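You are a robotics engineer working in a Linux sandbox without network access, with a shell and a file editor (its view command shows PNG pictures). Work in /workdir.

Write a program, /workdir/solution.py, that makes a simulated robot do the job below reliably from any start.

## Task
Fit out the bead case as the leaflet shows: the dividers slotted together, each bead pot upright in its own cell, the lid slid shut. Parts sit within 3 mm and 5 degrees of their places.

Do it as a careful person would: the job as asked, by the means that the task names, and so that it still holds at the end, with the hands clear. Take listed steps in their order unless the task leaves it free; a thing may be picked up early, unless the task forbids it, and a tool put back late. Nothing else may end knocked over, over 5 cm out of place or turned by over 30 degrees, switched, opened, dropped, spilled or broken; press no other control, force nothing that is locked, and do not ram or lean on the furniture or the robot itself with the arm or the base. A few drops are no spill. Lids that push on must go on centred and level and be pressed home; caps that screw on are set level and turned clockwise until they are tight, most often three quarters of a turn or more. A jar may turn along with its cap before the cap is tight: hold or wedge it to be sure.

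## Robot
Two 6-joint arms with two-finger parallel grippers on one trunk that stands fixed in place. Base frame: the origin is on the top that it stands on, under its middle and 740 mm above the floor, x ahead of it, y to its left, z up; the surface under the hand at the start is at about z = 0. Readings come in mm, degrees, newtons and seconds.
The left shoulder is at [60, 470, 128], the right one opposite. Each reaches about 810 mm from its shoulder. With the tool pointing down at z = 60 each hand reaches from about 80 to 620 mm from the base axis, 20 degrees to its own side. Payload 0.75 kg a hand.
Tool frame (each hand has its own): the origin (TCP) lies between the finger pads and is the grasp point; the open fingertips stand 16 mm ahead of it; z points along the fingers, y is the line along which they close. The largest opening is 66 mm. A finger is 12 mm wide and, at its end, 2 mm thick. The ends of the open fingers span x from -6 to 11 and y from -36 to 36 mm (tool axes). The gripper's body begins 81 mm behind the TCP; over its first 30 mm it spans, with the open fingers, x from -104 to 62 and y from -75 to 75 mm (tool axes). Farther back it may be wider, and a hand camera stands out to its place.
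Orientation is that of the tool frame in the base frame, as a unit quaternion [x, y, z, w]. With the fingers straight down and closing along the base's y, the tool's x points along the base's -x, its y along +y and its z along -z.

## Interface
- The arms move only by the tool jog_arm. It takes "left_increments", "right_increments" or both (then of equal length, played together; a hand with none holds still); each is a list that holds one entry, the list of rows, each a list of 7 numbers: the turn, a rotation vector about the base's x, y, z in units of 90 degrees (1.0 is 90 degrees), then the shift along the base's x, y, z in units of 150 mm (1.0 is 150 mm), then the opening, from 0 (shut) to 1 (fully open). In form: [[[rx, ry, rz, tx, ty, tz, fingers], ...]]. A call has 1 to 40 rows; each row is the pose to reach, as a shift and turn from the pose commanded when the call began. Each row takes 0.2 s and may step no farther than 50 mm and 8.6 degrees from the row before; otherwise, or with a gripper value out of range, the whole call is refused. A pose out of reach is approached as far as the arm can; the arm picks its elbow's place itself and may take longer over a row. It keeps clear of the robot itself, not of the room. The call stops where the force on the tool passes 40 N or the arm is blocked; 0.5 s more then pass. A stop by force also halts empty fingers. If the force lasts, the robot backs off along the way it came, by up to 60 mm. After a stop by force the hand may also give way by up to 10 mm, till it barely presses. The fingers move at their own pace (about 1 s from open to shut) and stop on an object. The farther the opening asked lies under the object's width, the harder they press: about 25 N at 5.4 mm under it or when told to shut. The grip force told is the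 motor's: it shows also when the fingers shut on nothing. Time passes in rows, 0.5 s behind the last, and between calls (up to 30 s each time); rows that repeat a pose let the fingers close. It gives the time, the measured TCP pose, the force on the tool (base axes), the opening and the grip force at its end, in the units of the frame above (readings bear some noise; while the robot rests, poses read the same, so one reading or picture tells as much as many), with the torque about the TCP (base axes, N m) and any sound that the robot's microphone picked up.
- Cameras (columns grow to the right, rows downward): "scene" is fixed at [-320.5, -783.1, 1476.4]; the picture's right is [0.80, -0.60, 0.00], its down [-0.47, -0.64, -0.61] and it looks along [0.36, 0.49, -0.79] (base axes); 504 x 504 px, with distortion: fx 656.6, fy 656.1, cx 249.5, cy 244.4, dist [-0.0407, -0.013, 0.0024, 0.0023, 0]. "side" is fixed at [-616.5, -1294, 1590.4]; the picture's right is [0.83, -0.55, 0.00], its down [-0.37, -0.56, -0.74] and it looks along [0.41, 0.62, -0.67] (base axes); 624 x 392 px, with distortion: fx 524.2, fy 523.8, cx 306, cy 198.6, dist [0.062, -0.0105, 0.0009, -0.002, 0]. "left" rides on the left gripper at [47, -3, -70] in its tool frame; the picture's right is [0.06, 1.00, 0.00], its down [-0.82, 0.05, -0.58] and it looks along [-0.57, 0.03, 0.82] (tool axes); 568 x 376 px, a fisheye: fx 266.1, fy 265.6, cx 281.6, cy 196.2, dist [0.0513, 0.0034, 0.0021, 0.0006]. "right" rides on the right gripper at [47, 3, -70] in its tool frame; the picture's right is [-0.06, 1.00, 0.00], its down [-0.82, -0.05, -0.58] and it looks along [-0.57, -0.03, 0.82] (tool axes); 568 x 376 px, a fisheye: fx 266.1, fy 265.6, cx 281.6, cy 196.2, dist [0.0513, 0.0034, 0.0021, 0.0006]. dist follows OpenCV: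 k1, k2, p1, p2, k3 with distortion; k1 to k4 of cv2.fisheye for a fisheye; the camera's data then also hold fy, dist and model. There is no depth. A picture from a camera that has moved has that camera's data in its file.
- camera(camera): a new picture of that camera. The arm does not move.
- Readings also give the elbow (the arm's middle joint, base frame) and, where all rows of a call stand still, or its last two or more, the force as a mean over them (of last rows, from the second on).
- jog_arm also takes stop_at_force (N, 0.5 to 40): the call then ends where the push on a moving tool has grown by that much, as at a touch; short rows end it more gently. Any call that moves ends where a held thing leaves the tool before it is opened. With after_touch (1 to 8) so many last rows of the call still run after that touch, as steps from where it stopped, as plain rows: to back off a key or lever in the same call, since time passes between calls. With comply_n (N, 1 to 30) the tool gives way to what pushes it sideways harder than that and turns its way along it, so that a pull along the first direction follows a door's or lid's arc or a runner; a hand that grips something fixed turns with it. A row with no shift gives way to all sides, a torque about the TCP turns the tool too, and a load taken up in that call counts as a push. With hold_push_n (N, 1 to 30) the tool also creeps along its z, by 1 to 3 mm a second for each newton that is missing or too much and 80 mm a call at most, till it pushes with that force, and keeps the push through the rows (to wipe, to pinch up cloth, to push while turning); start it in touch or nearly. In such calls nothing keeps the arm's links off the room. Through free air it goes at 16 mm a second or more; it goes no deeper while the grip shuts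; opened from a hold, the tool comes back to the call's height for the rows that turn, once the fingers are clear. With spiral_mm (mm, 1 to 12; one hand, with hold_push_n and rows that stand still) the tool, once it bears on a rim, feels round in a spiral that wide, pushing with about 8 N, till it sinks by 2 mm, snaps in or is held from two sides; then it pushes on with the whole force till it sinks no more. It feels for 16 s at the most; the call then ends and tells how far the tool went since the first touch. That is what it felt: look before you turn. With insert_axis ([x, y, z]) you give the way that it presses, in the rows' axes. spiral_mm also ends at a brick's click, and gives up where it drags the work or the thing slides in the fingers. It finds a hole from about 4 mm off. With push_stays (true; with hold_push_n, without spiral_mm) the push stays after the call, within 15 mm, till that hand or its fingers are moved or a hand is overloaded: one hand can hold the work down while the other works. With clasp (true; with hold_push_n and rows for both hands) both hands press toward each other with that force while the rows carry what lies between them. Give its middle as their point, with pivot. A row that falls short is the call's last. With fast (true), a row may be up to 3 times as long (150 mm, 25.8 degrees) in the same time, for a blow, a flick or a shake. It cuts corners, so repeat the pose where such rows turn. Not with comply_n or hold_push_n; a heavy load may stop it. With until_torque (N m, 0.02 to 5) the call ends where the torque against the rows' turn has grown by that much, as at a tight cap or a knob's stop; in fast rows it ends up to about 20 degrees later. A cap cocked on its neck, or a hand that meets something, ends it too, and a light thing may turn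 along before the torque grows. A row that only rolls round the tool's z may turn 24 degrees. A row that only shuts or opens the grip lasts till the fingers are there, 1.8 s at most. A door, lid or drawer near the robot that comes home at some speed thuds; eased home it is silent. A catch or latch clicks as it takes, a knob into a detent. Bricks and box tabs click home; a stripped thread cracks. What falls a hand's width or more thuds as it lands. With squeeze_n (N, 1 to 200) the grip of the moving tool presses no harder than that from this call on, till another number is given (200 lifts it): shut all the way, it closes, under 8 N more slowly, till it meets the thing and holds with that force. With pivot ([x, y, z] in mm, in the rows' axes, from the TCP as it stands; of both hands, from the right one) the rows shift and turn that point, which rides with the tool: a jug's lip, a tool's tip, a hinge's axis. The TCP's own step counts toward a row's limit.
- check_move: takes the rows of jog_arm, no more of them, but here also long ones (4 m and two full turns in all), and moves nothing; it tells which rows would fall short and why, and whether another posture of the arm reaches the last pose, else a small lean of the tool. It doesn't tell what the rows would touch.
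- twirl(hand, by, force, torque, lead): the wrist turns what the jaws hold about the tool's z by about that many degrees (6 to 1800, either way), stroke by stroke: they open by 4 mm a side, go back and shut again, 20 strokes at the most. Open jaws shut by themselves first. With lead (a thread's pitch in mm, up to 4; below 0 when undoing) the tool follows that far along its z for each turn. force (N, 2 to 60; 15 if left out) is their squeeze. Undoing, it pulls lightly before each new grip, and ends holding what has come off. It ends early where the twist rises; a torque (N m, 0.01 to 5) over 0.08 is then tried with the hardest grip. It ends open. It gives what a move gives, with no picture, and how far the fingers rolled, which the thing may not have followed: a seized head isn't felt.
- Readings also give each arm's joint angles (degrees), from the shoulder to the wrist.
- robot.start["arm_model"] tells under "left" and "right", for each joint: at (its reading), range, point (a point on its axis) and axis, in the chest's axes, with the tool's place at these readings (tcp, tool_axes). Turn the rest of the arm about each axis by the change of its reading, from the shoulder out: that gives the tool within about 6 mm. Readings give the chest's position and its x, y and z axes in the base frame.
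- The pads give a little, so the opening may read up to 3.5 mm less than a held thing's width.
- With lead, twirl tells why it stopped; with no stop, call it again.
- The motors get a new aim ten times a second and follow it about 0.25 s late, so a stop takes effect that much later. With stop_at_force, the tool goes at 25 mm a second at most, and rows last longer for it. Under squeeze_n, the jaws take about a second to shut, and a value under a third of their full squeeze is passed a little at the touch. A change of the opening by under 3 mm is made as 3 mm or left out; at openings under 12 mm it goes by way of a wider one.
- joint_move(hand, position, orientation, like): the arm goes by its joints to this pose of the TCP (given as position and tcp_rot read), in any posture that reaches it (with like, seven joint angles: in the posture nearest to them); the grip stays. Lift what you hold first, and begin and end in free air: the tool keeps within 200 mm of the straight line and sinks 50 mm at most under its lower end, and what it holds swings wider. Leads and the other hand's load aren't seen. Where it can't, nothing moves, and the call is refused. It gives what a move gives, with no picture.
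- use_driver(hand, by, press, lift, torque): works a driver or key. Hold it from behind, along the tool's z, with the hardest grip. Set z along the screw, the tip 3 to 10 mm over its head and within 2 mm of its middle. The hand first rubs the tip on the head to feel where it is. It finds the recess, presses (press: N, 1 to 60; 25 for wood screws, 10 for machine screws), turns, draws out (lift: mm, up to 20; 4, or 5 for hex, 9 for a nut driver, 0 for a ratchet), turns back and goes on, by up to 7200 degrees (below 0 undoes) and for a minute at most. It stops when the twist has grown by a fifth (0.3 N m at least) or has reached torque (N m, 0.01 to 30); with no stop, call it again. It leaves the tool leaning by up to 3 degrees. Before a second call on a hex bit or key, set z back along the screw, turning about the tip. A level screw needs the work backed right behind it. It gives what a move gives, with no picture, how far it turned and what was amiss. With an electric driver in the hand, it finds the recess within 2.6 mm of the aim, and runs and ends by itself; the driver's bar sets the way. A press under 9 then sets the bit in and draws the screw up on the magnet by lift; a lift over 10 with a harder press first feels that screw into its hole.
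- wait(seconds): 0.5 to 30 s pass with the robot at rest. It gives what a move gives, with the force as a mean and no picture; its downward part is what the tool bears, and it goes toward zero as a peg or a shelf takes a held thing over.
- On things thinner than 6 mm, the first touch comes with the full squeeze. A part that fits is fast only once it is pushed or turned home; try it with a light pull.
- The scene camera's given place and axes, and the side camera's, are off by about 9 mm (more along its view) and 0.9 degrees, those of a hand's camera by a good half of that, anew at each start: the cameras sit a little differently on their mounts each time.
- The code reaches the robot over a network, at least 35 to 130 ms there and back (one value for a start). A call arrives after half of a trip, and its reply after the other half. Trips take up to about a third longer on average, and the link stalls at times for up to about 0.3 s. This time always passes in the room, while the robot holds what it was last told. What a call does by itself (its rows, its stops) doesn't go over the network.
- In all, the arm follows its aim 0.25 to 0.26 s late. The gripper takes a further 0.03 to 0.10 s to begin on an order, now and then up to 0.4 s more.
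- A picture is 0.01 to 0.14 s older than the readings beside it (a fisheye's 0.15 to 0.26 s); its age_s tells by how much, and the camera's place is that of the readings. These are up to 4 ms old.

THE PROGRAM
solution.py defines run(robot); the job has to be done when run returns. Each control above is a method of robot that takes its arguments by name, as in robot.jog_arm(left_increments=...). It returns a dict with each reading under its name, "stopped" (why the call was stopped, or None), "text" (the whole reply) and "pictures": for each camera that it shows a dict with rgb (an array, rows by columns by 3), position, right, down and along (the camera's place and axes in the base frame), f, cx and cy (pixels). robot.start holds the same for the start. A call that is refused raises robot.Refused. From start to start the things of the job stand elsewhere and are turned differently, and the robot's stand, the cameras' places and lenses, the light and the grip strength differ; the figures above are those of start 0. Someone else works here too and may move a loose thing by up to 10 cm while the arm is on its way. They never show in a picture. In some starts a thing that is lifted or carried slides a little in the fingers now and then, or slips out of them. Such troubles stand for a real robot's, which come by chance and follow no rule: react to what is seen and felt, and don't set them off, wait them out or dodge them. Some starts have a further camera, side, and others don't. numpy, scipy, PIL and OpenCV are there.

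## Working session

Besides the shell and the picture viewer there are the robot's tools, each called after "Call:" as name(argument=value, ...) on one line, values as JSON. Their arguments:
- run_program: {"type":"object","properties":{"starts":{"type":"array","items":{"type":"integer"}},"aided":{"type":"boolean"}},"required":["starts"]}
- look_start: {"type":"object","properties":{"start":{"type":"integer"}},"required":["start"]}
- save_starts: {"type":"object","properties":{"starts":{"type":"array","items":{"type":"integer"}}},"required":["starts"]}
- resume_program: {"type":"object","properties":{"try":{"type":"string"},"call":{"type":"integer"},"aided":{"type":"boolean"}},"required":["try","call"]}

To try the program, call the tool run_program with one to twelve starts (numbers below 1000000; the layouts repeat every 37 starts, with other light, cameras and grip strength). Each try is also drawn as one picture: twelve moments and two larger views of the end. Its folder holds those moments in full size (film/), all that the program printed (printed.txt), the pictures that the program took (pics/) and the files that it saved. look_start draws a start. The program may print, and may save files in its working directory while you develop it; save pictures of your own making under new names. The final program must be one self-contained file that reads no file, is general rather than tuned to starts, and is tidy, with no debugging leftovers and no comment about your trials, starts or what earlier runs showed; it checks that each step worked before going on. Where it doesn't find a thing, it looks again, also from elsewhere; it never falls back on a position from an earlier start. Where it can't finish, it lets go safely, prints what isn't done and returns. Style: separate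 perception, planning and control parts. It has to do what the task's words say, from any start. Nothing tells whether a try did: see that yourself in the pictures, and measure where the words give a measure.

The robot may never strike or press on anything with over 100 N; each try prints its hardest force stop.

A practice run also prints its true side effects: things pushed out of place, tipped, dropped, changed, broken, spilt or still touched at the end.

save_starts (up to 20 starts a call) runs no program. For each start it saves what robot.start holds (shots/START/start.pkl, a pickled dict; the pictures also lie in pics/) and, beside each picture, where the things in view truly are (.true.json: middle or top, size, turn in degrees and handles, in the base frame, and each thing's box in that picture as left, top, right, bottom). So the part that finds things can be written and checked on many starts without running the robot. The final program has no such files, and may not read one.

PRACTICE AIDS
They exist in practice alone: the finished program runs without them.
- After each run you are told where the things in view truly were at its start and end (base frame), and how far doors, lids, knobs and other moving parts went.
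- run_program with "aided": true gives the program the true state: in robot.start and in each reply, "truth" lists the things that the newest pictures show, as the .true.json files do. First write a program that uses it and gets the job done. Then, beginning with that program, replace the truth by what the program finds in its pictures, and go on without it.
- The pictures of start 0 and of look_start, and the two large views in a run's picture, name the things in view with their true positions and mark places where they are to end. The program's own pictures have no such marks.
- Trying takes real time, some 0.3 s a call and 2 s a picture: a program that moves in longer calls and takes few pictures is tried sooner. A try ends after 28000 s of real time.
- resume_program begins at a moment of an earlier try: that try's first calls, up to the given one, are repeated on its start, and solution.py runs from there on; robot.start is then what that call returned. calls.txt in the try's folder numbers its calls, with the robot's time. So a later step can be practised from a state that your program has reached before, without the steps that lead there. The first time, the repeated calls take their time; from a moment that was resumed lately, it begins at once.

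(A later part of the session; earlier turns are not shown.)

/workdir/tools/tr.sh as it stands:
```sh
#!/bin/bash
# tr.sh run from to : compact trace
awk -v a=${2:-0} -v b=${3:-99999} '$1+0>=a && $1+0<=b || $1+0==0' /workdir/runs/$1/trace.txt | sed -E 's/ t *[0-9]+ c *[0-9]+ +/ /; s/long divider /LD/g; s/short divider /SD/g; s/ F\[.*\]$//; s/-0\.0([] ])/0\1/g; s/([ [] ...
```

Call:
run_program(starts=[111,112,116,118,121,123,127,129,133,138,143,145], aided=true)

```text
start 111: the program ran to its end; ended at 1870 s after 530 calls; force stops 0; side effects: none; picture: runs/027_start111/film.png
truly, at the start (base frame, mm): long divider middle [367.0, -155.0, 26.0], turned -90.0 degrees; long divider middle [399.0, -155.0, 26.0], turned -90.0 degrees; short divider middle [431.0, -155.0, 26.0], turned -90.0 degrees; short divider middle [463.0, -155.0, 26.0], turned -90.0 degrees; red bead pot middle [340.0, 243.0, 32.0], turned 46.0 degrees; orange bead pot middle [134.0, 223.0, 20.0], turned 119.0 degrees; yellow bead pot middle [400.0, 345.0, 32.0], turned -151.0 degrees; green bead pot middle [244.0, 398.0, 32.0], turned 39.0 degrees; teal bead pot middle [305.0, 509.0, 18.0], turned -174.0 degrees; blue bead pot middle [181.0, 63.0, 32.0], turned -137.0 degrees; purple bead pot middle [443.0, 88.0, 32.0], turned 161.0 degrees; pink bead pot middle [436.0, 509.0, 18.0], turned -6.0 degrees; white bead pot middle [307.0, 377.0, 32.0], turned 73.0 degrees; sliding lid middle [257.0, -155.0, 31.0], turned -90.0 degrees; wooden bead case middle [305.0, 90.0, 41.0], turned -90.0 degrees; green project board middle [325.0, 60.0, 11.0], turned -90.0 degrees
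truly, at the end (base frame, mm): long divider middle [276.0, 105.0, 31.0], turned -88.0 degrees; long divider middle [328.0, 107.0, 31.0], turned -88.0 degrees; short divider middle [301.0, 136.0, 31.0], turned 2.0 degrees; short divider middle [303.0, 76.0, 31.0], turned 2.0 degrees; red bead pot middle [352.0, 168.0, 37.0], turned -57.0 degrees; orange bead pot middle [354.0, 109.0, 37.0], turned -164.0 degrees; yellow bead pot middle [359.0, 38.0, 35.0], turned 92.0 degrees; green bead pot middle [244.0, 398.0, 32.0], turned 39.0 degrees; teal bead pot middle [305.0, 509.0, 18.0], turned -174.0 degrees; blue bead pot middle [181.0, 63.0, 32.0], turned -137.0 degrees; purple bead pot middle [443.0, 88.0, 32.0], turned 161.0 degrees; pink bead pot middle [436.0, 509.0, 18.0], turned -6.0 degrees; white bead pot middle [307.0, 377.0, 32.0], turned 73.0 degrees; sliding lid middle [257.0, -155.0, 31.0], turned -90.0 degrees; wooden bead case middle [301.0, 106.0, 41.0], turned -88.0 degrees; brown tray middle [100.0, -655.0, 11.0], turned -90.0 degrees
Trying the yellow pot again: the yellow pot is not in the fingers
Trying the yellow pot again: the yellow pot is not in the fingers
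Trying the yellow pot again: the yellow pot is not in the fingers
Trying the yellow pot again: the yellow pot is not in the fingers
Trying the yellow pot again: the yellow pot has been moved
Trying the yellow pot again: the yellow pot is not in the fingers
Trying the yellow pot again: something has been moved
Trying the yellow pot again: the yellow pot is not in the fingers
Trying the yellow pot again: the yellow pot is not in the fingers
Trying the yellow pot again: the yellow pot is not in the fingers
Giving up: the yellow pot cannot be brought to its place
Not done: yellow pot, green pot, teal pot, blue pot, purple pot, pink pot, white pot, lid
real 3967 cpu 787 calls 530

start 112: the program ran to its end; ended at 1587 s after 602 calls; force stops 0; side effects: none; picture: runs/027_start112/film.png
truly, at the start (base frame, mm): long divider middle [367.0, -255.0, 26.0], turned -90.0 degrees; long divider middle [399.0, -255.0, 26.0], turned -90.0 degrees; short divider middle [431.0, -255.0, 26.0], turned -90.0 degrees; short divider middle [463.0, -255.0, 26.0], turned -90.0 degrees; red bead pot middle [456.0, 79.0, 32.0], turned -43.0 degrees; orange bead pot middle [145.0, 29.0, 20.0], turned 140.0 degrees; yellow bead pot middle [342.0, 271.0, 32.0], turned 154.0 degrees; green bead pot middle [172.0, 169.0, 32.0], turned 103.0 degrees; teal bead pot middle [517.0, 217.0, 18.0], turned 88.0 degrees; blue bead pot middle [169.0, 275.0, 32.0], turned 61.0 degrees; purple bead pot middle [451.0, 147.0, 32.0], turned -101.0 degrees; pink bead pot middle [327.0, 359.0, 32.0], turned -54.0 degrees; white bead pot middle [406.0, 325.0, 32.0], turned -64.0 degrees; sliding lid middle [257.0, -255.0, 31.0], turned -90.0 degrees; wooden bead case middle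 [305.0, -10.0, 41.0], turned -90.0 degrees; green project board middle [325.0, -40.0, 11.0], turned -90.0 degrees
truly, at the end (base frame, mm): long divider middle [280.0, -7.0, 31.0], turned -90.0 degrees; long divider middle [332.0, -7.0, 31.0], turned -90.0 degrees; short divider middle [306.0, 23.0, 31.0], turned -180.0 degrees; short divider middle [306.0, -37.0, 31.0], turned -180.0 degrees; red bead pot middle [358.0, 53.0, 37.0], turned 122.0 degrees; orange bead pot middle [359.0, -7.0, 37.0], turned 170.0 degrees; yellow bead pot middle [359.0, -66.0, 37.0], turned -62.0 degrees; green bead pot middle [307.0, 52.0, 37.0], turned 83.0 degrees; teal bead pot middle [307.0, -8.0, 37.0], turned 157.0 degrees; blue bead pot middle [306.0, -68.0, 37.0], turned 108.0 degrees; purple bead pot middle [255.0, 53.0, 37.0], turned -56.0 degrees; pink bead pot middle [255.0, -7.0, 37.0], turned -93.0 degrees; white bead pot middle [256.0, -67.0, 37.0], turned -49.0 degrees; sliding lid middle [307.0, -11.0, 71.0], turned -90.0 degrees
Trying the yellow pot again: the yellow pot is not in the fingers
Trying the yellow pot again: the yellow pot sits otherwise in the fingers than planned
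Trying the pink pot again: the pink pot is not in the fingers
Done.
real 3095 cpu 467 calls 602

start 116: the program ran to its end; ended at 1766 s after 671 calls; force stops 0; side effects: none; picture: runs/027_start116/film.png
truly, at the start (base frame, mm): long divider middle [367.0, -255.0, 26.0], turned -90.0 degrees; long divider middle [399.0, -255.0, 26.0], turned -90.0 degrees; short divider middle [431.0, -255.0, 26.0], turned -90.0 degrees; short divider middle [463.0, -255.0, 26.0], turned -90.0 degrees; red bead pot middle [410.0, 141.0, 32.0], turned 170.0 degrees; orange bead pot middle [119.0, 282.0, 18.0], turned -86.0 degrees; yellow bead pot middle [377.0, 269.0, 32.0], turned -119.0 degrees; green bead pot middle [244.0, 357.0, 32.0], turned -62.0 degrees; teal bead pot middle [467.0, 327.0, 32.0], turned 28.0 degrees; blue bead pot middle [118.0, -39.0, 18.0], turned 90.0 degrees; purple bead pot middle [448.0, 4.0, 32.0], turned 6.0 degrees; pink bead pot middle [467.0, 249.0, 32.0], turned -114.0 degrees; white bead pot middle [400.0, 333.0, 32.0], turned 49.0 degrees; sliding lid middle [257.0, -255.0, 31.0], turned -90.0 degrees; wooden bead case middle [305.0, -10.0, 41.0], turned -90.0 degrees; green project board middle [325.0, -40.0, 11.0], turned -90.0 degrees
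truly, at the end (base frame, mm): long divider middle [279.0, -9.0, 31.0], turned -90.0 degrees; long divider middle [331.0, -9.0, 31.0], turned -90.0 degrees; short divider middle [305.0, 21.0, 31.0], turned -180.0 degrees; short divider middle [306.0, -39.0, 31.0], turned -180.0 degrees; red bead pot middle [357.0, 52.0, 37.0], turned 65.0 degrees; orange bead pot middle [358.0, -8.0, 37.0], turned 14.0 degrees; yellow bead pot middle [357.0, -69.0, 37.0], turned -116.0 degrees; green bead pot middle [305.0, 51.0, 37.0], turned -121.0 degrees; teal bead pot middle [306.0, -8.0, 37.0], turned -1.0 degrees; blue bead pot middle [306.0, -69.0, 37.0], turned 65.0 degrees; purple bead pot middle [253.0, 51.0, 37.0], turned -114.0 degrees; pink bead pot middle [253.0, -9.0, 37.0], turned -97.0 degrees; white bead pot middle [254.0, -70.0, 37.0], turned 64.0 degrees; sliding lid middle [305.0, -13.0, 71.0], turned -90.0 degrees
Trying the orange pot again: the orange pot is not in the fingers
Trying the orange pot again: the orange pot sits otherwise in the fingers than planned
Trying the yellow pot again: the yellow pot is not in the fingers
Trying the blue pot again: the place of the blue pot is not known
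Done.
real 3318 cpu 493 calls 671

start 118: the program ran to its end; ended at 2234 s after 636 calls; force stops 0; side effects: none; picture: runs/027_start118/film.png
truly, at the start (base frame, mm): long divider middle [367.0, -255.0, 26.0], turned -90.0 degrees; long divider middle [399.0, -255.0, 26.0], turned -90.0 degrees; short divider middle [431.0, -255.0, 26.0], turned -90.0 degrees; short divider middle [463.0, -255.0, 26.0], turned -90.0 degrees; red bead pot middle [317.0, 159.0, 32.0], turned 40.0 degrees; orange bead pot middle [140.0, 325.0, 20.0], turned -1.0 degrees; yellow bead pot middle [366.0, 228.0, 32.0], turned 95.0 degrees; green bead pot middle [246.0, 189.0, 32.0], turned 5.0 degrees; teal bead pot middle [341.0, 351.0, 32.0], turned -70.0 degrees; blue bead pot middle [143.0, 246.0, 20.0], turned 95.0 degrees; purple bead pot middle [430.0, 131.0, 32.0], turned 178.0 degrees; pink bead pot middle [480.0, 270.0, 32.0], turned 171.0 degrees; white bead pot middle [404.0, 304.0, 32.0], turned -131.0 degrees; sliding lid middle [257.0, -255.0, 31.0], turned -90.0 degrees; wooden bead case middle [305.0, -10.0, 41.0], turned -90.0 degrees; green project board middle [325.0, -40.0, 11.0], turned -90.0 degrees
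truly, at the end (base frame, mm): long divider middle [280.0, 25.0, 31.0], turned -92.0 degrees; long divider middle [332.0, 23.0, 31.0], turned -92.0 degrees; short divider middle [307.0, 53.0, 31.0], turned 178.0 degrees; short divider middle [304.0, -7.0, 31.0], turned 178.0 degrees; red bead pot middle [361.0, 82.0, 37.0], turned -66.0 degrees; orange bead pot middle [357.0, 22.0, 37.0], turned -124.0 degrees; yellow bead pot middle [355.0, -37.0, 37.0], turned -85.0 degrees; green bead pot middle [302.0, 81.0, 37.0], turned -25.0 degrees; teal bead pot middle [307.0, 25.0, 37.0], turned 152.0 degrees; blue bead pot middle [305.0, -44.0, 35.0], turned 178.0 degrees; purple bead pot middle [430.0, 131.0, 32.0], turned 178.0 degrees; pink bead pot middle [480.0, 270.0, 32.0], turned 171.0 degrees; white bead pot middle [404.0, 304.0, 32.0], turned -131.0 degrees; sliding lid middle [257.0, -255.0, 31.0], turned -90.0 degrees
Trying the teal pot again: the teal pot is not in the fingers
Trying the blue pot again: the blue pot is not in the fingers
Trying the blue pot again: the blue pot is not in the fingers
Trying the blue pot again: the blue pot is not in the fingers
Trying the blue pot again: the blue pot is not in the fingers
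Trying the blue pot again: the blue pot is not in the fingers
Trying the blue pot again: the blue pot is not in the fingers
Trying the blue pot again: the blue pot is not in the fingers
Trying the blue pot again: the blue pot is not in the fingers
Trying the blue pot again: the blue pot is not in the fingers
Trying the blue pot again: the blue pot is not in the fingers
Giving up: the blue pot cannot be brought to its place
Not done: green pot, blue pot, purple pot, pink pot, white pot, lid
real 4105 cpu 820 calls 636

start 121: the program ran to its end; ended at 1713 s after 543 calls; force stops 0; side effects: none; picture: runs/027_start121/film.png
truly, at the start (base frame, mm): long divider middle [367.0, -155.0, 26.0], turned -90.0 degrees; long divider middle [399.0, -155.0, 26.0], turned -90.0 degrees; short divider middle [431.0, -155.0, 26.0], turned -90.0 degrees; short divider middle [463.0, -155.0, 26.0], turned -90.0 degrees; red bead pot middle [429.0, 139.0, 32.0], turned 92.0 degrees; orange bead pot middle [180.0, 163.0, 32.0], turned 140.0 degrees; yellow bead pot middle [389.0, 286.0, 32.0], turned 136.0 degrees; green bead pot middle [127.0, 252.0, 20.0], turned -93.0 degrees; teal bead pot middle [440.0, 407.0, 32.0], turned -52.0 degrees; blue bead pot middle [217.0, 267.0, 32.0], turned 2.0 degrees; purple bead pot middle [403.0, 225.0, 32.0], turned 96.0 degrees; pink bead pot middle [325.0, 506.0, 18.0], turned 0.0 degrees; white bead pot middle [305.0, 357.0, 32.0], turned -74.0 degrees; sliding lid middle [257.0, -155.0, 31.0], turned -90.0 degrees; wooden bead case middle [305.0, 90.0, 41.0], turned -90.0 degrees; green project board middle [325.0, 60.0, 11.0], turned -90.0 degrees
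truly, at the end (base frame, mm): long divider middle [293.0, 53.0, 31.0], turned -87.0 degrees; long divider middle [345.0, 56.0, 31.0], turned -87.0 degrees; short divider middle [317.0, 84.0, 31.0], turned 3.0 degrees; short divider middle [321.0, 24.0, 31.0], turned 3.0 degrees; red bead pot middle [368.0, 117.0, 37.0], turned -25.0 degrees; orange bead pot middle [260.0, 121.0, 35.0], turned 93.0 degrees; yellow bead pot middle [389.0, 286.0, 32.0], turned 136.0 degrees; green bead pot middle [127.0, 252.0, 20.0], turned -93.0 degrees; teal bead pot middle [440.0, 407.0, 32.0], turned -52.0 degrees; blue bead pot middle [217.0, 267.0, 32.0], turned 2.0 degrees; purple bead pot middle [403.0, 225.0, 32.0], turned 96.0 degrees; pink bead pot middle [325.0, 506.0, 18.0], turned 0.0 degrees; white bead pot middle [305.0, 357.0, 32.0], turned -74.0 degrees; sliding lid middle [257.0, -155.0, 31.0], turned -90.0 degrees; brown tray middle [100.0, -655.0, 11.0], turned -90.0 degrees; wooden bead case middle [319.0, 54.0, 41.0], turned -87.0 degrees
Trying the orange pot again: the orange pot is not in the fingers
Trying the orange pot again: the orange pot is not in the fingers
Trying the orange pot again: the orange pot is not in the fingers
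Trying the orange pot again: the orange pot is not in the fingers
Trying the orange pot again: the orange pot is not in the fingers
Trying the orange pot again: the orange pot is not in the fingers
Trying the orange pot again: the orange pot is not in the fingers
Trying the orange pot again: the orange pot is not in the fingers
Trying the orange pot again: the orange pot is not in the fingers
Trying the orange pot again: the orange pot is not in the fingers
Giving up: the orange pot cannot be brought to its place
Not done: orange pot, yellow pot, green pot, teal pot, blue pot, purple pot, pink pot, white pot, lid
real 3674 cpu 632 calls 543

start 123: the program ran to its end; ended at 1442 s after 583 calls; force stops 0; side effects: none; picture: runs/027_start123/film.png
truly, at the start (base frame, mm): long divider middle [367.0, -155.0, 26.0], turned -90.0 degrees; long divider middle [399.0, -155.0, 26.0], turned -90.0 degrees; short divider middle [431.0, -155.0, 26.0], turned -90.0 degrees; short divider middle [463.0, -155.0, 26.0], turned -90.0 degrees; red bead pot middle [426.0, 36.0, 32.0], turned -67.0 degrees; orange bead pot middle [214.0, 270.0, 32.0], turned -41.0 degrees; yellow bead pot middle [477.0, 370.0, 32.0], turned 100.0 degrees; green bead pot middle [133.0, 275.0, 20.0], turned 116.0 degrees; teal bead pot middle [366.0, 395.0, 32.0], turned -19.0 degrees; blue bead pot middle [230.0, 443.0, 32.0], turned -109.0 degrees; purple bead pot middle [413.0, 272.0, 32.0], turned 73.0 degrees; pink bead pot middle [375.0, 500.0, 18.0], turned -175.0 degrees; white bead pot middle [457.0, 427.0, 32.0], turned 80.0 degrees; sliding lid middle [257.0, -155.0, 31.0], turned -90.0 degrees; brown tray middle [100.0, -655.0, 11.0], turned -90.0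 degrees
truly, at the end (base frame, mm): long divider middle [279.0, 92.0, 31.0], turned -90.0 degrees; long divider middle [331.0, 92.0, 31.0], turned -90.0 degrees; short divider middle [305.0, 121.0, 31.0], turned 0.0 degrees; short divider middle [305.0, 62.0, 31.0], turned 0.0 degrees; red bead pot middle [357.0, 151.0, 37.0], turned -38.0 degrees; orange bead pot middle [358.0, 92.0, 37.0], turned 4.0 degrees; yellow bead pot middle [358.0, 32.0, 37.0], turned 115.0 degrees; green bead pot middle [304.0, 151.0, 37.0], turned 85.0 degrees; teal bead pot middle [306.0, 92.0, 37.0], turned -34.0 degrees; blue bead pot middle [305.0, 32.0, 37.0], turned -167.0 degrees; purple bead pot middle [253.0, 151.0, 37.0], turned 72.0 degrees; pink bead pot middle [252.0, 92.0, 37.0], turned -101.0 degrees; white bead pot middle [253.0, 31.0, 37.0], turned 80.0 degrees; sliding lid middle [305.0, 88.0, 71.0], turned -90.0 degrees; wooden bead case middle [305.0, 92.0, 41.0], turned -90.0 degrees; brown tray middle [100.0, -655.0, 11.0], turned -90.0 degrees
Trying the yellow pot again: the yellow pot is not in the fingers
Trying the blue pot again: the blue pot is not in the fingers
Done.
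real 2910 cpu 422 calls 583

start 127: the program ran to its end; ended at 1683 s after 669 calls; force stops 0; side effects: none; picture: runs/027_start127/film.png
truly, at the start (base frame, mm): long divider middle [367.0, -155.0, 26.0], turned -90.0 degrees; long divider middle [399.0, -155.0, 26.0], turned -90.0 degrees; short divider middle [431.0, -155.0, 26.0], turned -90.0 degrees; short divider middle [463.0, -155.0, 26.0], turned -90.0 degrees; red bead pot middle [464.0, 104.0, 32.0], turned -76.0 degrees; orange bead pot middle [130.0, 164.0, 18.0], turned 88.0 degrees; yellow bead pot middle [312.0, 400.0, 32.0], turned 156.0 degrees; green bead pot middle [236.0, 383.0, 32.0], turned 133.0 degrees; teal bead pot middle [291.0, 502.0, 18.0], turned 179.0 degrees; blue bead pot middle [142.0, 231.0, 20.0], turned 41.0 degrees; purple bead pot middle [455.0, 224.0, 32.0], turned -46.0 degrees; pink bead pot middle [528.0, 356.0, 18.0], turned 93.0 degrees; white bead pot middle [413.0, 422.0, 32.0], turned -2.0 degrees; sliding lid middle [257.0, -155.0, 31.0], turned -90.0 degrees; wooden bead case middle [305.0, 90.0, 41.0], turned -90.0 degrees; green project board middle [325.0, 60.0, 11.0], turned -90.0 degrees
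truly, at the end (base frame, mm): long divider middle [280.0, 91.0, 31.0], turned -90.0 degrees; long divider middle [331.0, 91.0, 31.0], turned 90.0 degrees; short divider middle [305.0, 121.0, 31.0], turned 0.0 degrees; short divider middle [305.0, 61.0, 31.0], turned 0.0 degrees; red bead pot middle [358.0, 151.0, 37.0], turned 88.0 degrees; orange bead pot middle [358.0, 91.0, 37.0], turned 18.0 degrees; yellow bead pot middle [358.0, 31.0, 37.0], turned 156.0 degrees; green bead pot middle [305.0, 152.0, 37.0], turned 74.0 degrees; teal bead pot middle [306.0, 90.0, 37.0], turned -30.0 degrees; blue bead pot middle [306.0, 30.0, 37.0], turned 56.0 degrees; purple bead pot middle [254.0, 150.0, 37.0], turned -15.0 degrees; pink bead pot middle [252.0, 91.0, 37.0], turned -146.0 degrees; white bead pot middle [254.0, 31.0, 37.0], turned -3.0 degrees; sliding lid middle [306.0, 87.0, 71.0], turned -90.0 degrees; wooden bead case middle [305.0, 91.0, 41.0], turned -90.0 degrees; brown tray middle [100.0, -655.0, 11.0], turned -90.0 degrees
Trying the teal pot again: the teal pot is not in the fingers
Trying the purple pot again: the purple pot is not in the fingers
Done.
real 3350 cpu 505 calls 669

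start 129: the program ran to its end; ended at 1984 s after 777 calls; force stops 0; side effects: none; picture: runs/027_start129/film.png
truly, at the start (base frame, mm): long divider middle [367.0, -155.0, 26.0], turned -90.0 degrees; long divider middle [399.0, -155.0, 26.0], turned -90.0 degrees; short divider middle [431.0, -155.0, 26.0], turned -90.0 degrees; short divider middle [463.0, -155.0, 26.0], turned -90.0 degrees; red bead pot middle [333.0, 234.0, 32.0], turned -69.0 degrees; orange bead pot middle [190.0, 380.0, 32.0], turned 57.0 degrees; yellow bead pot middle [465.0, 424.0, 32.0], turned 48.0 degrees; green bead pot middle [131.0, 196.0, 20.0], turned 116.0 degrees; teal bead pot middle [402.0, 505.0, 18.0], turned 177.0 degrees; blue bead pot middle [178.0, 309.0, 32.0], turned -124.0 degrees; purple bead pot middle [460.0, 11.0, 32.0], turned 19.0 degrees; pink bead pot middle [405.0, 316.0, 32.0], turned 81.0 degrees; white bead pot middle [323.0, 335.0, 32.0], turned -99.0 degrees; sliding lid middle [257.0, -155.0, 31.0], turned -90.0 degrees; wooden bead case middle [305.0, 90.0, 41.0], turned -90.0 degrees; green project board middle [325.0, 60.0, 11.0], turned -90.0 degrees
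truly, at the end (base frame, mm): long divider middle [336.0, 93.0, 31.0], turned -89.0 degrees; long divider middle [284.0, 92.0, 31.0], turned -89.0 degrees; short divider middle [309.0, 122.0, 31.0], turned 1.0 degrees; short divider middle [310.0, 62.0, 31.0], turned 1.0 degrees; red bead pot middle [360.0, 152.0, 37.0], turned -157.0 degrees; orange bead pot middle [363.0, 92.0, 37.0], turned 101.0 degrees; yellow bead pot middle [363.0, 32.0, 37.0], turned 49.0 degrees; green bead pot middle [309.0, 152.0, 37.0], turned 102.0 degrees; teal bead pot middle [311.0, 91.0, 37.0], turned 8.0 degrees; blue bead pot middle [311.0, 31.0, 37.0], turned -122.0 degrees; purple bead pot middle [257.0, 150.0, 37.0], turned -159.0 degrees; pink bead pot middle [257.0, 90.0, 37.0], turned 109.0 degrees; white bead pot middle [258.0, 31.0, 37.0], turned -44.0 degrees; sliding lid middle [310.0, 88.0, 71.0], turned -89.0 degrees; wooden bead case middle [310.0, 92.0, 41.0], turned -89.0 degrees; brown tray middle [100.0, -655.0, 11.0], turned -90.0 degrees
Trying the orange pot again: the place of the orange pot is not known
Trying the pink pot again: the pink pot is not in the fingers
Trying the pink pot again: the pink pot is not in the fingers
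Trying the pink pot again: the pink pot is not in the fingers
Trying the pink pot again: the pink pot is not in the fingers
Trying the white pot again: the white pot is not in the fingers
Trying the pink pot again: something has been moved
Done.
real 3809 cpu 637 calls 777

start 133: the program ran to its end; ended at 1865 s after 692 calls; force stops 0; side effects: none; picture: runs/027_start133/film.png
truly, at the start (base frame, mm): long divider middle [367.0, -255.0, 26.0], turned -90.0 degrees; long divider middle [399.0, -255.0, 26.0], turned -90.0 degrees; short divider middle [431.0, -255.0, 26.0], turned -90.0 degrees; short divider middle [463.0, -255.0, 26.0], turned -90.0 degrees; red bead pot middle [421.0, -6.0, 32.0], turned -179.0 degrees; orange bead pot middle [147.0, 174.0, 20.0], turned -65.0 degrees; yellow bead pot middle [479.0, 302.0, 32.0], turned -177.0 degrees; green bead pot middle [244.0, 299.0, 32.0], turned -144.0 degrees; teal bead pot middle [381.0, 327.0, 32.0], turned 170.0 degrees; blue bead pot middle [140.0, -81.0, 20.0], turned -9.0 degrees; purple bead pot middle [443.0, 132.0, 32.0], turned 153.0 degrees; pink bead pot middle [307.0, 215.0, 32.0], turned 73.0 degrees; white bead pot middle [312.0, 398.0, 18.0], turned 1.0 degrees; sliding lid middle [257.0, -255.0, 31.0], turned -90.0 degrees; wooden bead case middle [305.0, -10.0, 41.0], turned -90.0 degrees; green project board middle [325.0, -40.0, 11.0], turned -90.0 degrees
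truly, at the end (base frame, mm): long divider middle [279.0, -9.0, 31.0], turned -90.0 degrees; long divider middle [331.0, -9.0, 31.0], turned 90.0 degrees; short divider middle [305.0, 21.0, 31.0], turned -180.0 degrees; short divider middle [305.0, -38.0, 31.0], turned -180.0 degrees; red bead pot middle [358.0, 52.0, 37.0], turned -94.0 degrees; orange bead pot middle [359.0, -8.0, 37.0], turned 11.0 degrees; yellow bead pot middle [358.0, -68.0, 37.0], turned 166.0 degrees; green bead pot middle [306.0, 51.0, 37.0], turned 165.0 degrees; teal bead pot middle [306.0, -8.0, 37.0], turned 158.0 degrees; blue bead pot middle [306.0, -67.0, 37.0], turned 2.0 degrees; purple bead pot middle [254.0, 52.0, 37.0], turned -161.0 degrees; pink bead pot middle [255.0, -8.0, 37.0], turned 104.0 degrees; white bead pot middle [253.0, -69.0, 37.0], turned -108.0 degrees; sliding lid middle [306.0, -13.0, 71.0], turned -90.0 degrees
Trying the long divider 1 again: the right hand cannot reach that far
Trying the red pot again: the red pot is not in the fingers
Trying the green pot again: something has been moved
Trying the blue pot again: the blue pot is not in the fingers
Trying the blue pot again: the blue pot has been moved
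Done.
real 3518 cpu 538 calls 692

start 138: the program ran to its end; ended at 2012 s after 664 calls; force stops 0; side effects: none; picture: runs/027_start138/film.png
truly, at the start (base frame, mm): long divider middle [367.0, -155.0, 26.0], turned -90.0 degrees; long divider middle [399.0, -155.0, 26.0], turned -90.0 degrees; short divider middle [431.0, -155.0, 26.0], turned -90.0 degrees; short divider middle [463.0, -155.0, 26.0], turned -90.0 degrees; red bead pot middle [467.0, 164.0, 32.0], turned -179.0 degrees; orange bead pot middle [188.0, 409.0, 32.0], turned 35.0 degrees; yellow bead pot middle [460.0, 370.0, 32.0], turned 81.0 degrees; green bead pot middle [244.0, 226.0, 32.0], turned -134.0 degrees; teal bead pot middle [373.0, 500.0, 18.0], turned -3.0 degrees; blue bead pot middle [130.0, 51.0, 18.0], turned 90.0 degrees; purple bead pot middle [462.0, 32.0, 32.0], turned -39.0 degrees; pink bead pot middle [296.0, 443.0, 32.0], turned -150.0 degrees; white bead pot middle [280.0, 293.0, 32.0], turned -2.0 degrees; sliding lid middle [257.0, -155.0, 31.0], turned -90.0 degrees; wooden bead case middle [305.0, 90.0, 41.0], turned -90.0 degrees; green project board middle [325.0, 60.0, 11.0], turned -90.0 degrees
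truly, at the end (base frame, mm): long divider middle [292.0, 55.0, 31.0], turned -83.0 degrees; long divider middle [344.0, 61.0, 31.0], turned -83.0 degrees; short divider middle [321.0, 29.0, 31.0], turned 7.0 degrees; short divider middle [314.0, 88.0, 31.0], turned 7.0 degrees; red bead pot middle [363.0, 122.0, 37.0], turned -8.0 degrees; orange bead pot middle [371.0, 63.0, 37.0], turned 57.0 degrees; yellow bead pot middle [378.0, 4.0, 37.0], turned 87.0 degrees; green bead pot middle [312.0, 116.0, 37.0], turned -143.0 degrees; teal bead pot middle [317.0, 57.0, 37.0], turned -179.0 degrees; blue bead pot middle [326.0, -3.0, 37.0], turned -117.0 degrees; purple bead pot middle [258.0, 122.0, 35.0], turned -83.0 degrees; pink bead pot middle [296.0, 443.0, 32.0], turned -150.0 degrees; white bead pot middle [280.0, 293.0, 32.0], turned -2.0 degrees; sliding lid middle [257.0, -155.0, 31.0], turned -90.0 degrees; brown tray middle [100.0, -655.0, 11.0], turned -90.0 degrees; wooden bead case middle [318.0, 58.0, 41.0], turned -83.0 degrees
Trying the purple pot again: the purple pot is not in the fingers
Trying the purple pot again: the purple pot is not in the fingers
Trying the purple pot again: the purple pot is not in the fingers
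Trying the purple pot again: the purple pot is not in the fingers
Trying the purple pot again: the purple pot is not in the fingers
Trying the purple pot again: the purple pot is not in the fingers
Trying the purple pot again: the purple pot is not in the fingers
Trying the purple pot again: the purple pot is not in the fingers
Trying the purple pot again: the purple pot is not in the fingers
Trying the purple pot again: the purple pot is not in the fingers
Giving up: the purple pot cannot be brought to its place
Not done: purple pot, pink pot, white pot, lid
real 3920 cpu 731 calls 664

start 143: the program ran to its end; ended at 1896 s after 597 calls; force stops 3, the hardest at 53 N; side effects: none; picture: runs/027_start143/film.png
truly, at the start (base frame, mm): long divider middle [367.0, -205.0, 26.0], turned -90.0 degrees; long divider middle [399.0, -205.0, 26.0], turned -90.0 degrees; short divider middle [431.0, -205.0, 26.0], turned -90.0 degrees; short divider middle [463.0, -205.0, 26.0], turned -90.0 degrees; red bead pot middle [316.0, 205.0, 32.0], turned -40.0 degrees; orange bead pot middle [222.0, 365.0, 32.0], turned 31.0 degrees; yellow bead pot middle [474.0, 277.0, 32.0], turned -110.0 degrees; green bead pot middle [114.0, 248.0, 18.0], turned 90.0 degrees; teal bead pot middle [367.0, 369.0, 32.0], turned 76.0 degrees; blue bead pot middle [174.0, 162.0, 32.0], turned -139.0 degrees; purple bead pot middle [420.0, 199.0, 32.0], turned -62.0 degrees; pink bead pot middle [425.0, 360.0, 32.0], turned -27.0 degrees; white bead pot middle [293.0, 460.0, 18.0], turned 0.0 degrees; sliding lid middle [257.0, -205.0, 31.0], turned -90.0 degrees; wooden bead case middle [305.0, 40.0, 41.0], turned -90.0 degrees; green project board middle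 [325.0, 10.0, 11.0], turned -90.0 degrees
truly, at the end (base frame, mm): long divider middle [278.0, 46.0, 31.0], turned -92.0 degrees; long divider middle [330.0, 44.0, 31.0], turned -92.0 degrees; short divider middle [305.0, 75.0, 31.0], turned -2.0 degrees; short divider middle [303.0, 15.0, 31.0], turned 178.0 degrees; red bead pot middle [358.0, 104.0, 37.0], turned -152.0 degrees; orange bead pot middle [357.0, 43.0, 37.0], turned 59.0 degrees; yellow bead pot middle [355.0, -17.0, 37.0], turned -127.0 degrees; green bead pot middle [308.0, 103.0, 37.0], turned -118.0 degrees; teal bead pot middle [305.0, 45.0, 37.0], turned 60.0 degrees; blue bead pot middle [303.0, -16.0, 37.0], turned -125.0 degrees; purple bead pot middle [253.0, 96.0, 35.0], turned -92.0 degrees; pink bead pot middle [425.0, 360.0, 32.0], turned -27.0 degrees; white bead pot middle [293.0, 460.0, 18.0], turned 0.0 degrees; sliding lid middle [257.0, -205.0, 31.0], turned -90.0 degrees; brown tray middle [100.0, -705.0, 11.0], turned -90.0 degrees
Trying the red pot again: the place of the red pot is not known
Trying the purple pot again: the purple pot is not in the fingers
Trying the purple pot again: the left arm stopped: stopped in row 5 (left hand): the force on the tool passed its limit at 46 N (the readings are from after the stop); the commanded pose is now the measured one
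Trying the purple pot again: the left arm stopped: stopped in row 4 (left hand): the force on the tool passed its limit at 47 N (the readings are from after the stop); the commanded pose is now the measured one
Trying the purple pot again: the purple pot is not in the fingers
Trying the purple pot again: the purple pot is not in the fingers
Trying the purple pot again: the purple pot has been moved
Trying the purple pot again: the left arm stopped: stopped in row 3 (left hand): the held thing left the tool; the commanded pose is now the measured one
Trying the purple pot again: the purple pot is not in the fingers
Trying the purple pot again: the purple pot is not in the fingers
Trying the purple pot again: the left arm stopped: stopped in row 4 (left hand): the force on the tool passed its limit at 53 N (the readings are from after the stop); the commanded pose is now the measured one
Giving up: the purple pot cannot be brought to its place
Not done: purple pot, pink pot, white pot, lid
real 3945 cpu 743 calls 597

start 145: the program ran to its end; ended at 1585 s after 540 calls; force stops 0; side effects: none; picture: runs/027_start145/film.png
truly, at the start (base frame, mm): long divider middle [367.0, -205.0, 26.0], turned -90.0 degrees; long divider middle [399.0, -205.0, 26.0], turned -90.0 degrees; short divider middle [431.0, -205.0, 26.0], turned -90.0 degrees; short divider middle [463.0, -205.0, 26.0], turned -90.0 degrees; red bead pot middle [437.0, 164.0, 32.0], turned 170.0 degrees; orange bead pot middle [214.0, 452.0, 18.0], turned -3.0 degrees; yellow bead pot middle [295.0, 264.0, 32.0], turned -9.0 degrees; green bead pot middle [177.0, 73.0, 32.0], turned 177.0 degrees; teal bead pot middle [314.0, 450.0, 18.0], turned 179.0 degrees;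 blue bead pot middle [215.0, 340.0, 32.0], turned 89.0 degrees; purple bead pot middle [433.0, -53.0, 32.0], turned 127.0 degrees; pink bead pot middle [442.0, 366.0, 32.0], turned 64.0 degrees; white bead pot middle [529.0, 300.0, 18.0], turned -87.0 degrees; sliding lid middle [257.0, -205.0, 31.0], turned -90.0 degrees; wooden bead case middle [305.0, 40.0, 41.0], turned -90.0 degrees; green project board middle [325.0, 10.0, 11.0], turned -90.0 degrees
truly, at the end (base frame, mm): long divider middle [279.0, 40.0, 31.0], turned -90.0 degrees; long divider middle [331.0, 39.0, 31.0], turned -90.0 degrees; short divider middle [305.0, 70.0, 31.0], turned 0.0 degrees; short divider middle [305.0, 9.0, 31.0], turned 180.0 degrees; red bead pot middle [358.0, 99.0, 37.0], turned 64.0 degrees; orange bead pot middle [356.0, 40.0, 37.0], turned -26.0 degrees; yellow bead pot middle [357.0, -20.0, 37.0], turned -10.0 degrees; green bead pot middle [306.0, 100.0, 37.0], turned 132.0 degrees; teal bead pot middle [305.0, 36.0, 37.0], turned -132.0 degrees; blue bead pot middle [304.0, -21.0, 37.0], turned 73.0 degrees; purple bead pot middle [252.0, 101.0, 37.0], turned -53.0 degrees; pink bead pot middle [247.0, 29.0, 37.0], turned 166.0 degrees; white bead pot middle [529.0, 300.0, 18.0], turned -87.0 degrees; sliding lid middle [257.0, -205.0, 31.0], turned -90.0 degrees; brown tray middle [100.0, -705.0, 11.0], turned -90.0 degrees
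Trying the orange pot again: the orange pot is not in the fingers
Trying the orange pot again: something has been moved
Trying the orange pot again: the orange pot sits otherwise in the fingers than planned
Trying the pink pot again: the pink pot is not in the fingers
Trying the pink pot again: no hand can bring the pink pot to its place
Trying the pink pot again: no hand can bring the pink pot to its place
Trying the pink pot again: no hand can bring the pink pot to its place
Trying the pink pot again: no hand can bring the pink pot to its place
Trying the pink pot again: no hand can bring the pink pot to its place
Trying the pink pot again: no hand can bring the pink pot to its place
Trying the pink pot again: no hand can bring the pink pot to its place
Trying the pink pot again: no hand can bring the pink pot to its place
Trying the pink pot again: no hand can bring the pink pot to its place
Giving up: the pink pot cannot be brought to its place
Not done: teal pot, pink pot, white pot, lid
real 3249 cpu 516 calls 540
```

```bash
cd /workdir; for f in runs/027*/trace.txt; do echo "== $f"; grep -A60 INJECT $f | grep "INJECT\|FELL\|adopt.*pot" | awk '/INJECT/{n=0} {if(n<3)print; n++}' | sed -E 's/ t *[0-9]+ c *[0-9]+ +/ /; s/views.*\]//' | paste - - - | cut -c1-200; done
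```

```text
== runs/027_start111/trace.txt
339 INJECT yellow pot [66 -38 123]	351 adopt yellow pot 0.57 144 [54.7 -68.6 23.6] ax[-57.3 1.1]	351 FELL truth [55 -70 23] tilt 90  est lean 91
== runs/027_start112/trace.txt
297 INJECT yellow pot [81 50 113]	312 adopt yellow pot 0.73 144 [83.4 46.2 77.1] ax[-18.7 -9.7]	312 FELL truth [79 46 78] tilt 0  est lean 21
471 INJECT pink pot [-24 31 95]	483 adopt pink pot 0.71 114 [-29.8 32.1 55.7] ax[-1.2 -0.2]	483 FELL truth [-29 31 53] tilt 0  est lean 1
== runs/027_start116/trace.txt
300 INJECT orange pot [87 55 107]	318 adopt orange pot 0.68 144 [114.7 52.4 18.4] ax[57.3 -0.7]	318 FELL truth [115 53 18] tilt 90  est lean 90
401 INJECT yellow pot [53 -58 89]	413 adopt yellow pot 0.74 144 [53.1 -55.8 25.3] ax[-0.3 0.1]	413 FELL truth [54 -56 25] tilt 0  est lean 0
== runs/027_start118/trace.txt
351 INJECT teal pot [46 69 102]	366 adopt teal pot 0.60 144 [20.6 70.8 57.5] ax[-45.7 7.7]	366 FELL truth [21 70 58] tilt 54  est lean 54
398 INJECT blue pot [-10 -42 103]	410 adopt blue pot 0.58 94 [0.2 -67.7 23.0] ax[-0.7 -57.3]	410 FELL truth [1 -67 23] tilt 90  est lean 90
== runs/027_start121/trace.txt
348 INJECT orange pot [-70 36 120]	362 adopt orange pot 0.63 144 [-55.6 71.4 23.1] ax[57.3 0.9]	362 FELL truth [-55 70 23] tilt 90  est lean 90
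== runs/027_start123/trace.txt
354 INJECT yellow pot [54 -58 123]	366 adopt yellow pot 0.69 144 [56.5 -55.6 23.8] ax[-5.2 -2.3]	366 FELL truth [56 -58 25] tilt 0  est lean 5
427 INJECT blue pot [5 -51 91]	442 adopt blue pot 0.85 114 [4.0 -50.3 25.5] ax[-0.0 0.2]	442 FELL truth [5 -51 25] tilt 0  est lean 0
== runs/027_start127/trace.txt
427 INJECT teal pot [30 32 118]	439 adopt teal pot 0.80 144 [22.6 33.6 51.9] ax[-2.6 -0.8]	439 FELL truth [22 33 53] tilt 0  est lean 3
489 INJECT purple pot [-48 60 122]	501 adopt purple pot 0.76 84 [-46.6 66.6 23.8] ax[2.4 -1.9]	501 FELL truth [-46 66 25] tilt 0  est lean 3
== runs/027_start129/trace.txt
502 INJECT pink pot [-10 35 117]	512 adopt pink pot 0.53 104 [-57.3 -10.6 24.9] ax[0.2 0.1]	512 FELL truth [-57 -10 25] tilt 180  est lean 180
607 INJECT white pot [-43 -49 89]	617 adopt white pot 0.83 84 [-44.7 -55.2 24.8] ax[-0.2 -0.1]	617 FELL truth [-46 -55 25] tilt 0  est lean 0
== runs/027_start133/trace.txt
309 INJECT red pot [79 40 111]	321 adopt red pot 0.76 104 [57.1 58.9 24.4] ax[-7.6 2.3]	321 FELL truth [56 59 25] tilt 0  est lean 8
475 INJECT blue pot [-76 -54 109]	486 adopt blue pot 0.47 42 [-60.5 -40.8 49.7] ax[-50.4 -0.4]	486 FELL truth [-76 -56 78] tilt 0  est lean 118
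== runs/027_start138/trace.txt
503 INJECT purple pot [-36 47 119]	514 adopt purple pot 0.63 42 [-51.1 68.1 23.1] ax[-57.3 -0.8]	514 FELL truth [-51 67 23] tilt 90  est lean 89
== runs/027_start143/trace.txt
420 INJECT purple pot [-38 65 120]	430 adopt purple pot 0.41 84 [-52.9 49.2 22.4] ax[57.2 3.8]	430 FELL truth [-52 50 23] tilt 90  est lean 90
== runs/027_start145/trace.txt
312 INJECT orange pot [43 37 141]	328 adopt orange pot 0.47 144 [-10.5 -6.5 34.1] ax[-23.2 -6.2]	328 FELL truth [-4 -6 25] tilt 180  est lean 155
503 INJECT pink pot [1 41 119]	519 adopt pink pot 0.74 84 [-59.1 -9.4 24.1] ax[-3.9 2.6]	519 FELL truth [-58 -10 25] tilt 180  est lean 175
```

```bash
cd /workdir && for s in 111 118 121 138 143 129; do echo "== $s"; awk '/INJECT/{f=1} f' runs/027_start$s/trace.txt | grep "ROUTE\|fingers 0\|PRINT" | sed -E 's/ t *[0-9]+ c *[0-9]+ +/ /; s/ to\[.*//; s/PRINT Trying the . *[a-z]* pot again://' | tail -32 | head -14 | cut -c1-100 | paste - - - ; done
```

```text
== 111
342 fingers 0 -> 0.0	342  the yellow pot is not in the fingers	353 ROUTE yellow pot left grip[-1.00 0.00 -0.00] take(c0.30 gap58 room2.1)
359 fingers 0 -> 42.8	359  the yellow pot is not in the fingers	373 ROUTE yellow pot right grip[0.82 0.00 -0.57] take(c0.86 gap58 room0.4)
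383 fingers 0 -> 43.0	383  the yellow pot is not in the fingers	398 ROUTE yellow pot left grip[0.00 1.00 -0.00] take(c0.77 gap62 room0.5)
406 fingers 0 -> 58.9	406  the yellow pot is not in the fingers	419  the yellow pot has been moved
432 ROUTE yellow pot left grip[0.00 1.00 -0.00] take(c0.71 gap62 room0.7)	439 fingers 0 -> 58.9	
== 118
396 fingers 0 -> 34.6	401 fingers 0 -> 0.0	401  the blue pot is not in the fingers
416 ROUTE blue pot right grip[0.00 -1.00 -0.00] take(c0.26 gap62 room2.5)	423 fingers 0 -> 47.2	423  the blue pot is not in the fingers
438 ROUTE blue pot right grip[0.00 1.00 -0.00] take(c0.28 gap62 room3.2)	445 fingers 0 -> 47.2	445  the blue pot is not in the fingers
460 ROUTE blue pot left grip[0.00 1.00 -0.00] take(c1.56 gap62 room-2.0)	477 fingers 0 -> 47.2	477  the blue pot is not in the fingers
492 ROUTE blue pot right grip[0.00 -1.00 -0.00] take(c0.44 gap62 room1.6)	499 fingers 0 -> 47.2	
== 121
351 fingers 0 -> 0.0	351  the orange pot is not in the fingers	364 ROUTE orange pot left grip[1.00 0.00 0.00] take(c0.29 gap58 room2.3)
372 fingers 0 -> 42.5	372  the orange pot is not in the fingers	383 ROUTE orange pot left grip[0.00 1.00 -0.00] take(c0.78 gap62 room0.2)
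389 fingers 0 -> 58.8	389  the orange pot is not in the fingers	400 ROUTE orange pot left grip[0.00 1.00 -0.00] take(c0.70 gap62 room0.6)
411 fingers 0 -> 47.0	411  the orange pot is not in the fingers	421 ROUTE orange pot left grip[0.82 0.00 -0.57] take(c1.45 gap58 room-1.7)
436 fingers 0 -> 42.2	436  the orange pot is not in the fingers	
== 138
506 fingers 0 -> 0.0	506  the purple pot is not in the fingers	517 ROUTE purple pot left grip[-1.00 0.00 -0.00] take(c0.76 gap58 room0.5)
525 fingers 0 -> 42.5	525  the purple pot is not in the fingers	536 ROUTE purple pot left grip[1.00 0.00 0.00] take(c0.34 gap58 room2.2)
543 fingers 0 -> 42.5	543  the purple pot is not in the fingers	555 ROUTE purple pot left grip[-0.97 0.00 0.26] take(c0.61 gap58 room1.2)
561 fingers 0 -> 43.0	561  the purple pot is not in the fingers	571 ROUTE purple pot left grip[-1.00 0.00 -0.00] take(c0.95 gap58 room0.8)
577 fingers 0 -> 42.5	577  the purple pot is not in the fingers	
== 143
423 fingers 0 -> 0.0	423  the purple pot is not in the fingers	432 ROUTE purple pot left grip[0.00 -1.00 -0.00] take(c1.20 gap62 room-1.2)
443  the left arm stopped: stopped in row 5 (left hand): the force on the tool passed its limit at 4	450 ROUTE purple pot left grip[0.00 1.00 -0.00] take(c1.31 gap62 room-1.3)	461  the left arm stopped: stopped in row 4 (left hand): the force on the tool passed its limit at 4
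468 ROUTE purple pot left grip[-1.00 0.00 -0.00] take(c1.32 gap43 room-0.5)	480 fingers 0 -> 38.2	480  the purple pot is not in the fingers
490 ROUTE purple pot left grip[1.00 0.00 0.00] take(c1.40 gap43 room-0.7)	498 fingers 0 -> 38.2	498  the purple pot is not in the fingers
508  the purple pot has been moved	518 ROUTE purple pot left grip[-0.97 0.00 0.26] take(c1.76 gap43 room-2.0)	
== 129
505 fingers 0 -> 0.0	505  the pink pot is not in the fingers	512 ROUTE pink pot right grip[0.77 0.00 0.64] take(c1.55 gap58 room-1.1)
525 fingers 0 -> 42.2	525  the pink pot is not in the fingers	536 ROUTE pink pot right grip[0.77 0.00 0.64] take(c1.92 gap58 room-1.4)
544 fingers 0 -> 42.2	544  the pink pot is not in the fingers	554 ROUTE pink pot right grip[0.77 0.00 0.64] take(c2.11 gap58 room-1.0)
562 fingers 0 -> 42.2	562  the pink pot is not in the fingers	573 ROUTE pink pot left grip[0.00 0.00 -1.00] take(c0.07 gap58 room7.4)
581 fingers 0 -> 34.3	599 ROUTE white pot left grip[0.00 -0.09 -1.00] take(c0.02 gap58 room31.3)	
```

```bash
cd /workdir && cat runs/02[56]*/trace.txt | grep ROUTE | sed -E 's/.*ROUTE ([a-z]+ [a-z]+|lid).*take\(c[0-9.]+ gap([0-9]+) room([-0-9.]+)\).*leave\(c[0-9.]+ gap([0-9]+) room([-0-9.]+)\).*/\3 \5 \1/' > /tmp/r.txt; sort -n /tmp/r.txt | awk '$1!=0.0' | head -8 | paste -s; sort -n -k2 /tmp/r.txt | head -8 | paste -s; tools/tr.sh 027_start143 432 444 | cut -c1-140; cat tools/t_plan.py | head -50
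```

```text
2.0 2.2 purple pot	2.2 2.3 red pot	2.2 4.0 white pot	2.7 2.9 yellow pot	2.8 2.2 purple pot	2.8 2.9 yellow pot	3.2 3.9 orange pot	3.2 5.7 green pot
0.0 -1.7 short divider	0.0 -1.5 short divider	0.0 -0.2 short divider	0.0 1.1 short divider	9.1 1.6 green pot	13.4 1.7 green pot	12.6 1.9 blue pot	13.2 1.9 green pot
432 adopt purple pot 0.41 2 [-51.9 50.4 22.4] ax[-57.3 -0.6]
432 FELL truth [-52 50 23] tilt 90 views [432] est lean 89
432 cap 4.3
432 ROUTE purple pot left grip[0.00 -1.00 -0.00] take(c1.20 gap62 room-1.2) to[336 239 30] lean90 leave(c0.04 gap50 room23.7)
433 travel l at[249 81 116] q[67 37 61 -7 109 -21] gap62.5
434 see purple pot 0.54 l0.54,l0.54 [-51.7 50.5 21.7] ax[-57.3 -0.1] TRUE[-52 50 23] yaw0 tilt90
435 slide l to[249 82 74] miss[0.9 11.1] gap62.9
436 slide l to[249 82 74] miss[1.1 11.0] gap62.9
437 slide l to[249 82 74] miss[1.2 11.0] gap62.7
438 slide l to[249 82 74] miss[1.2 10.9] gap62.7
439 slide l to[249 82 74] miss[1.1 10.9] gap62.5
440 slide l to[249 82 74] miss[1.1 11.0] gap62.5
441 see purple pot 0.52 l0.52,l0.51 [-51.5 50.3 22.2] ax[-57.3 0] TRUE[-52 50 23] yaw0 tilt90
442 STOPPED stopped in row 5 (left hand): the force on the tool passed its limit at 46 N (the readings are from after the stop); the command
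443 PRINT Trying the purple pot again: the left arm stopped: stopped in row 5 (left hand): the force on the tool passed its limit at 46 N (t
444 slide l to[250 81 97] miss[0.3 1.0] gap62.5
exec(open('/workdir/tools/t_pot.py').read().split("if __name__")[0])
from multiprocessing import Pool
def ideal(s):
    st=pickle.load(open(f'shots/{s}/start.pkl','rb')); cy,tr=truth0(s); w=World({h:Arm(h,st) for h in SIDES}); w.note(st); P=Planner(w,lambda side,qs,gap: min(w.wrists[side].arm.foot_room(q) for q in qs)>3); d=level_doubt(1,1)
    w.case.put(shift(305,cy,12),d); w.board.put(shift(325,cy-30,12),d); P.explored=True
    for t,x in zip(w.long+w.short,(62,94,126,158)): t.put(shift(305+x,cy-245,26),d); P.note_stand(t)
    w.lid.put(shift(257,cy-245,20),d); P.note_stand(w.lid)
    for t in w.pots: t.put(truepose(w,tr[t.name.replace(' ',' bead ')],cy),d)
    for h in SIDES: w.wrists[h].note(P.rest(h),66)
    return w,P
def gs(g):
    z=g[:3,2]; return '%d/%d'%(round(np.degrees(np.arctan2(-z[0]-(z[1] if abs(g[1,0])>.5 else 0),-z[2]))),round(np.degrees(np.arcsin(g[2,1]))))
def one(s):
    w,P=ideal(s); c=w.case.pose(); out=['%d'%s]; t0=time.time()
    steps=[(t,p,[c@x for x in sl[k+1:]]) for ts,sl in((w.long,LONG_SLOTS),(w.short,SHORT_SLOTS)) for k,(t,p) in enumerate(zip(ts,sl))]+[(t,p,None) for t,p in zip(w.pots,CELLS)]+[(w.lid,LID_SHUT,[])]
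    for t,p,ws in steps:
        o=t.name[:2]+':'
        for n in range(5):
            try:
                t1=time.time(); T=c@p; m=P.route(t,T,P.pot_waystations(t) if ws is None else ws); dt=time.time()-t1; wr=w.wrists[m.side]
                a=t.pose()@m.take.spin@m.grip.pose; b=m.pose@m.leave.spin@m.grip.pose
                q=P.reach(m.side,shift(z=m.take.rise)@a,0); n1=len(P.path(m.side,q,m.take.gap)); wr.note(P.reach(m.side,a,0),30); t.put(t.pose(),np.ones(6),wr); wr.note(q,30)
                q=P.reach(m.side,shift(z=m.leave.rise)@b,0); n2=len(P.path(m.side,q,35,t)); wr.note(q,30); t.put(m.pose,np.ones(6)); P.path(m.side,P.rest(m.side),66); wr.note(P.rest(m.side),66)
                o+='%s%s[%.0f,%.0f]'%(m.side[0].upper(),gs(m.grip.pose).replace('0/0','') if gs(m.grip.pose)=='0/0' else gs(m.grip.pose),min(m.take.room,9),min(m.leave.room,9))+('t%.0f'%dt if dt>8 else '')
                if m.pose is T: break
                o+='>(%d,%d%s)'%(*m.pose[:2,3],'*' if lean(m.pose)>45 else '')
            except Trouble as e: o+=' FAIL %s'%e; t.put(c@p,np.ones(6)); [w.wrists[h].note(P.rest(h),66) for h in SIDES]; break
        out.append(o)
    print(*out,'T%.0f'%(time.time()-t0),flush=True)
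if __name__=='__main__': Pool(2).map(one,[int(s) for s in sys.argv[1:]],1)
```

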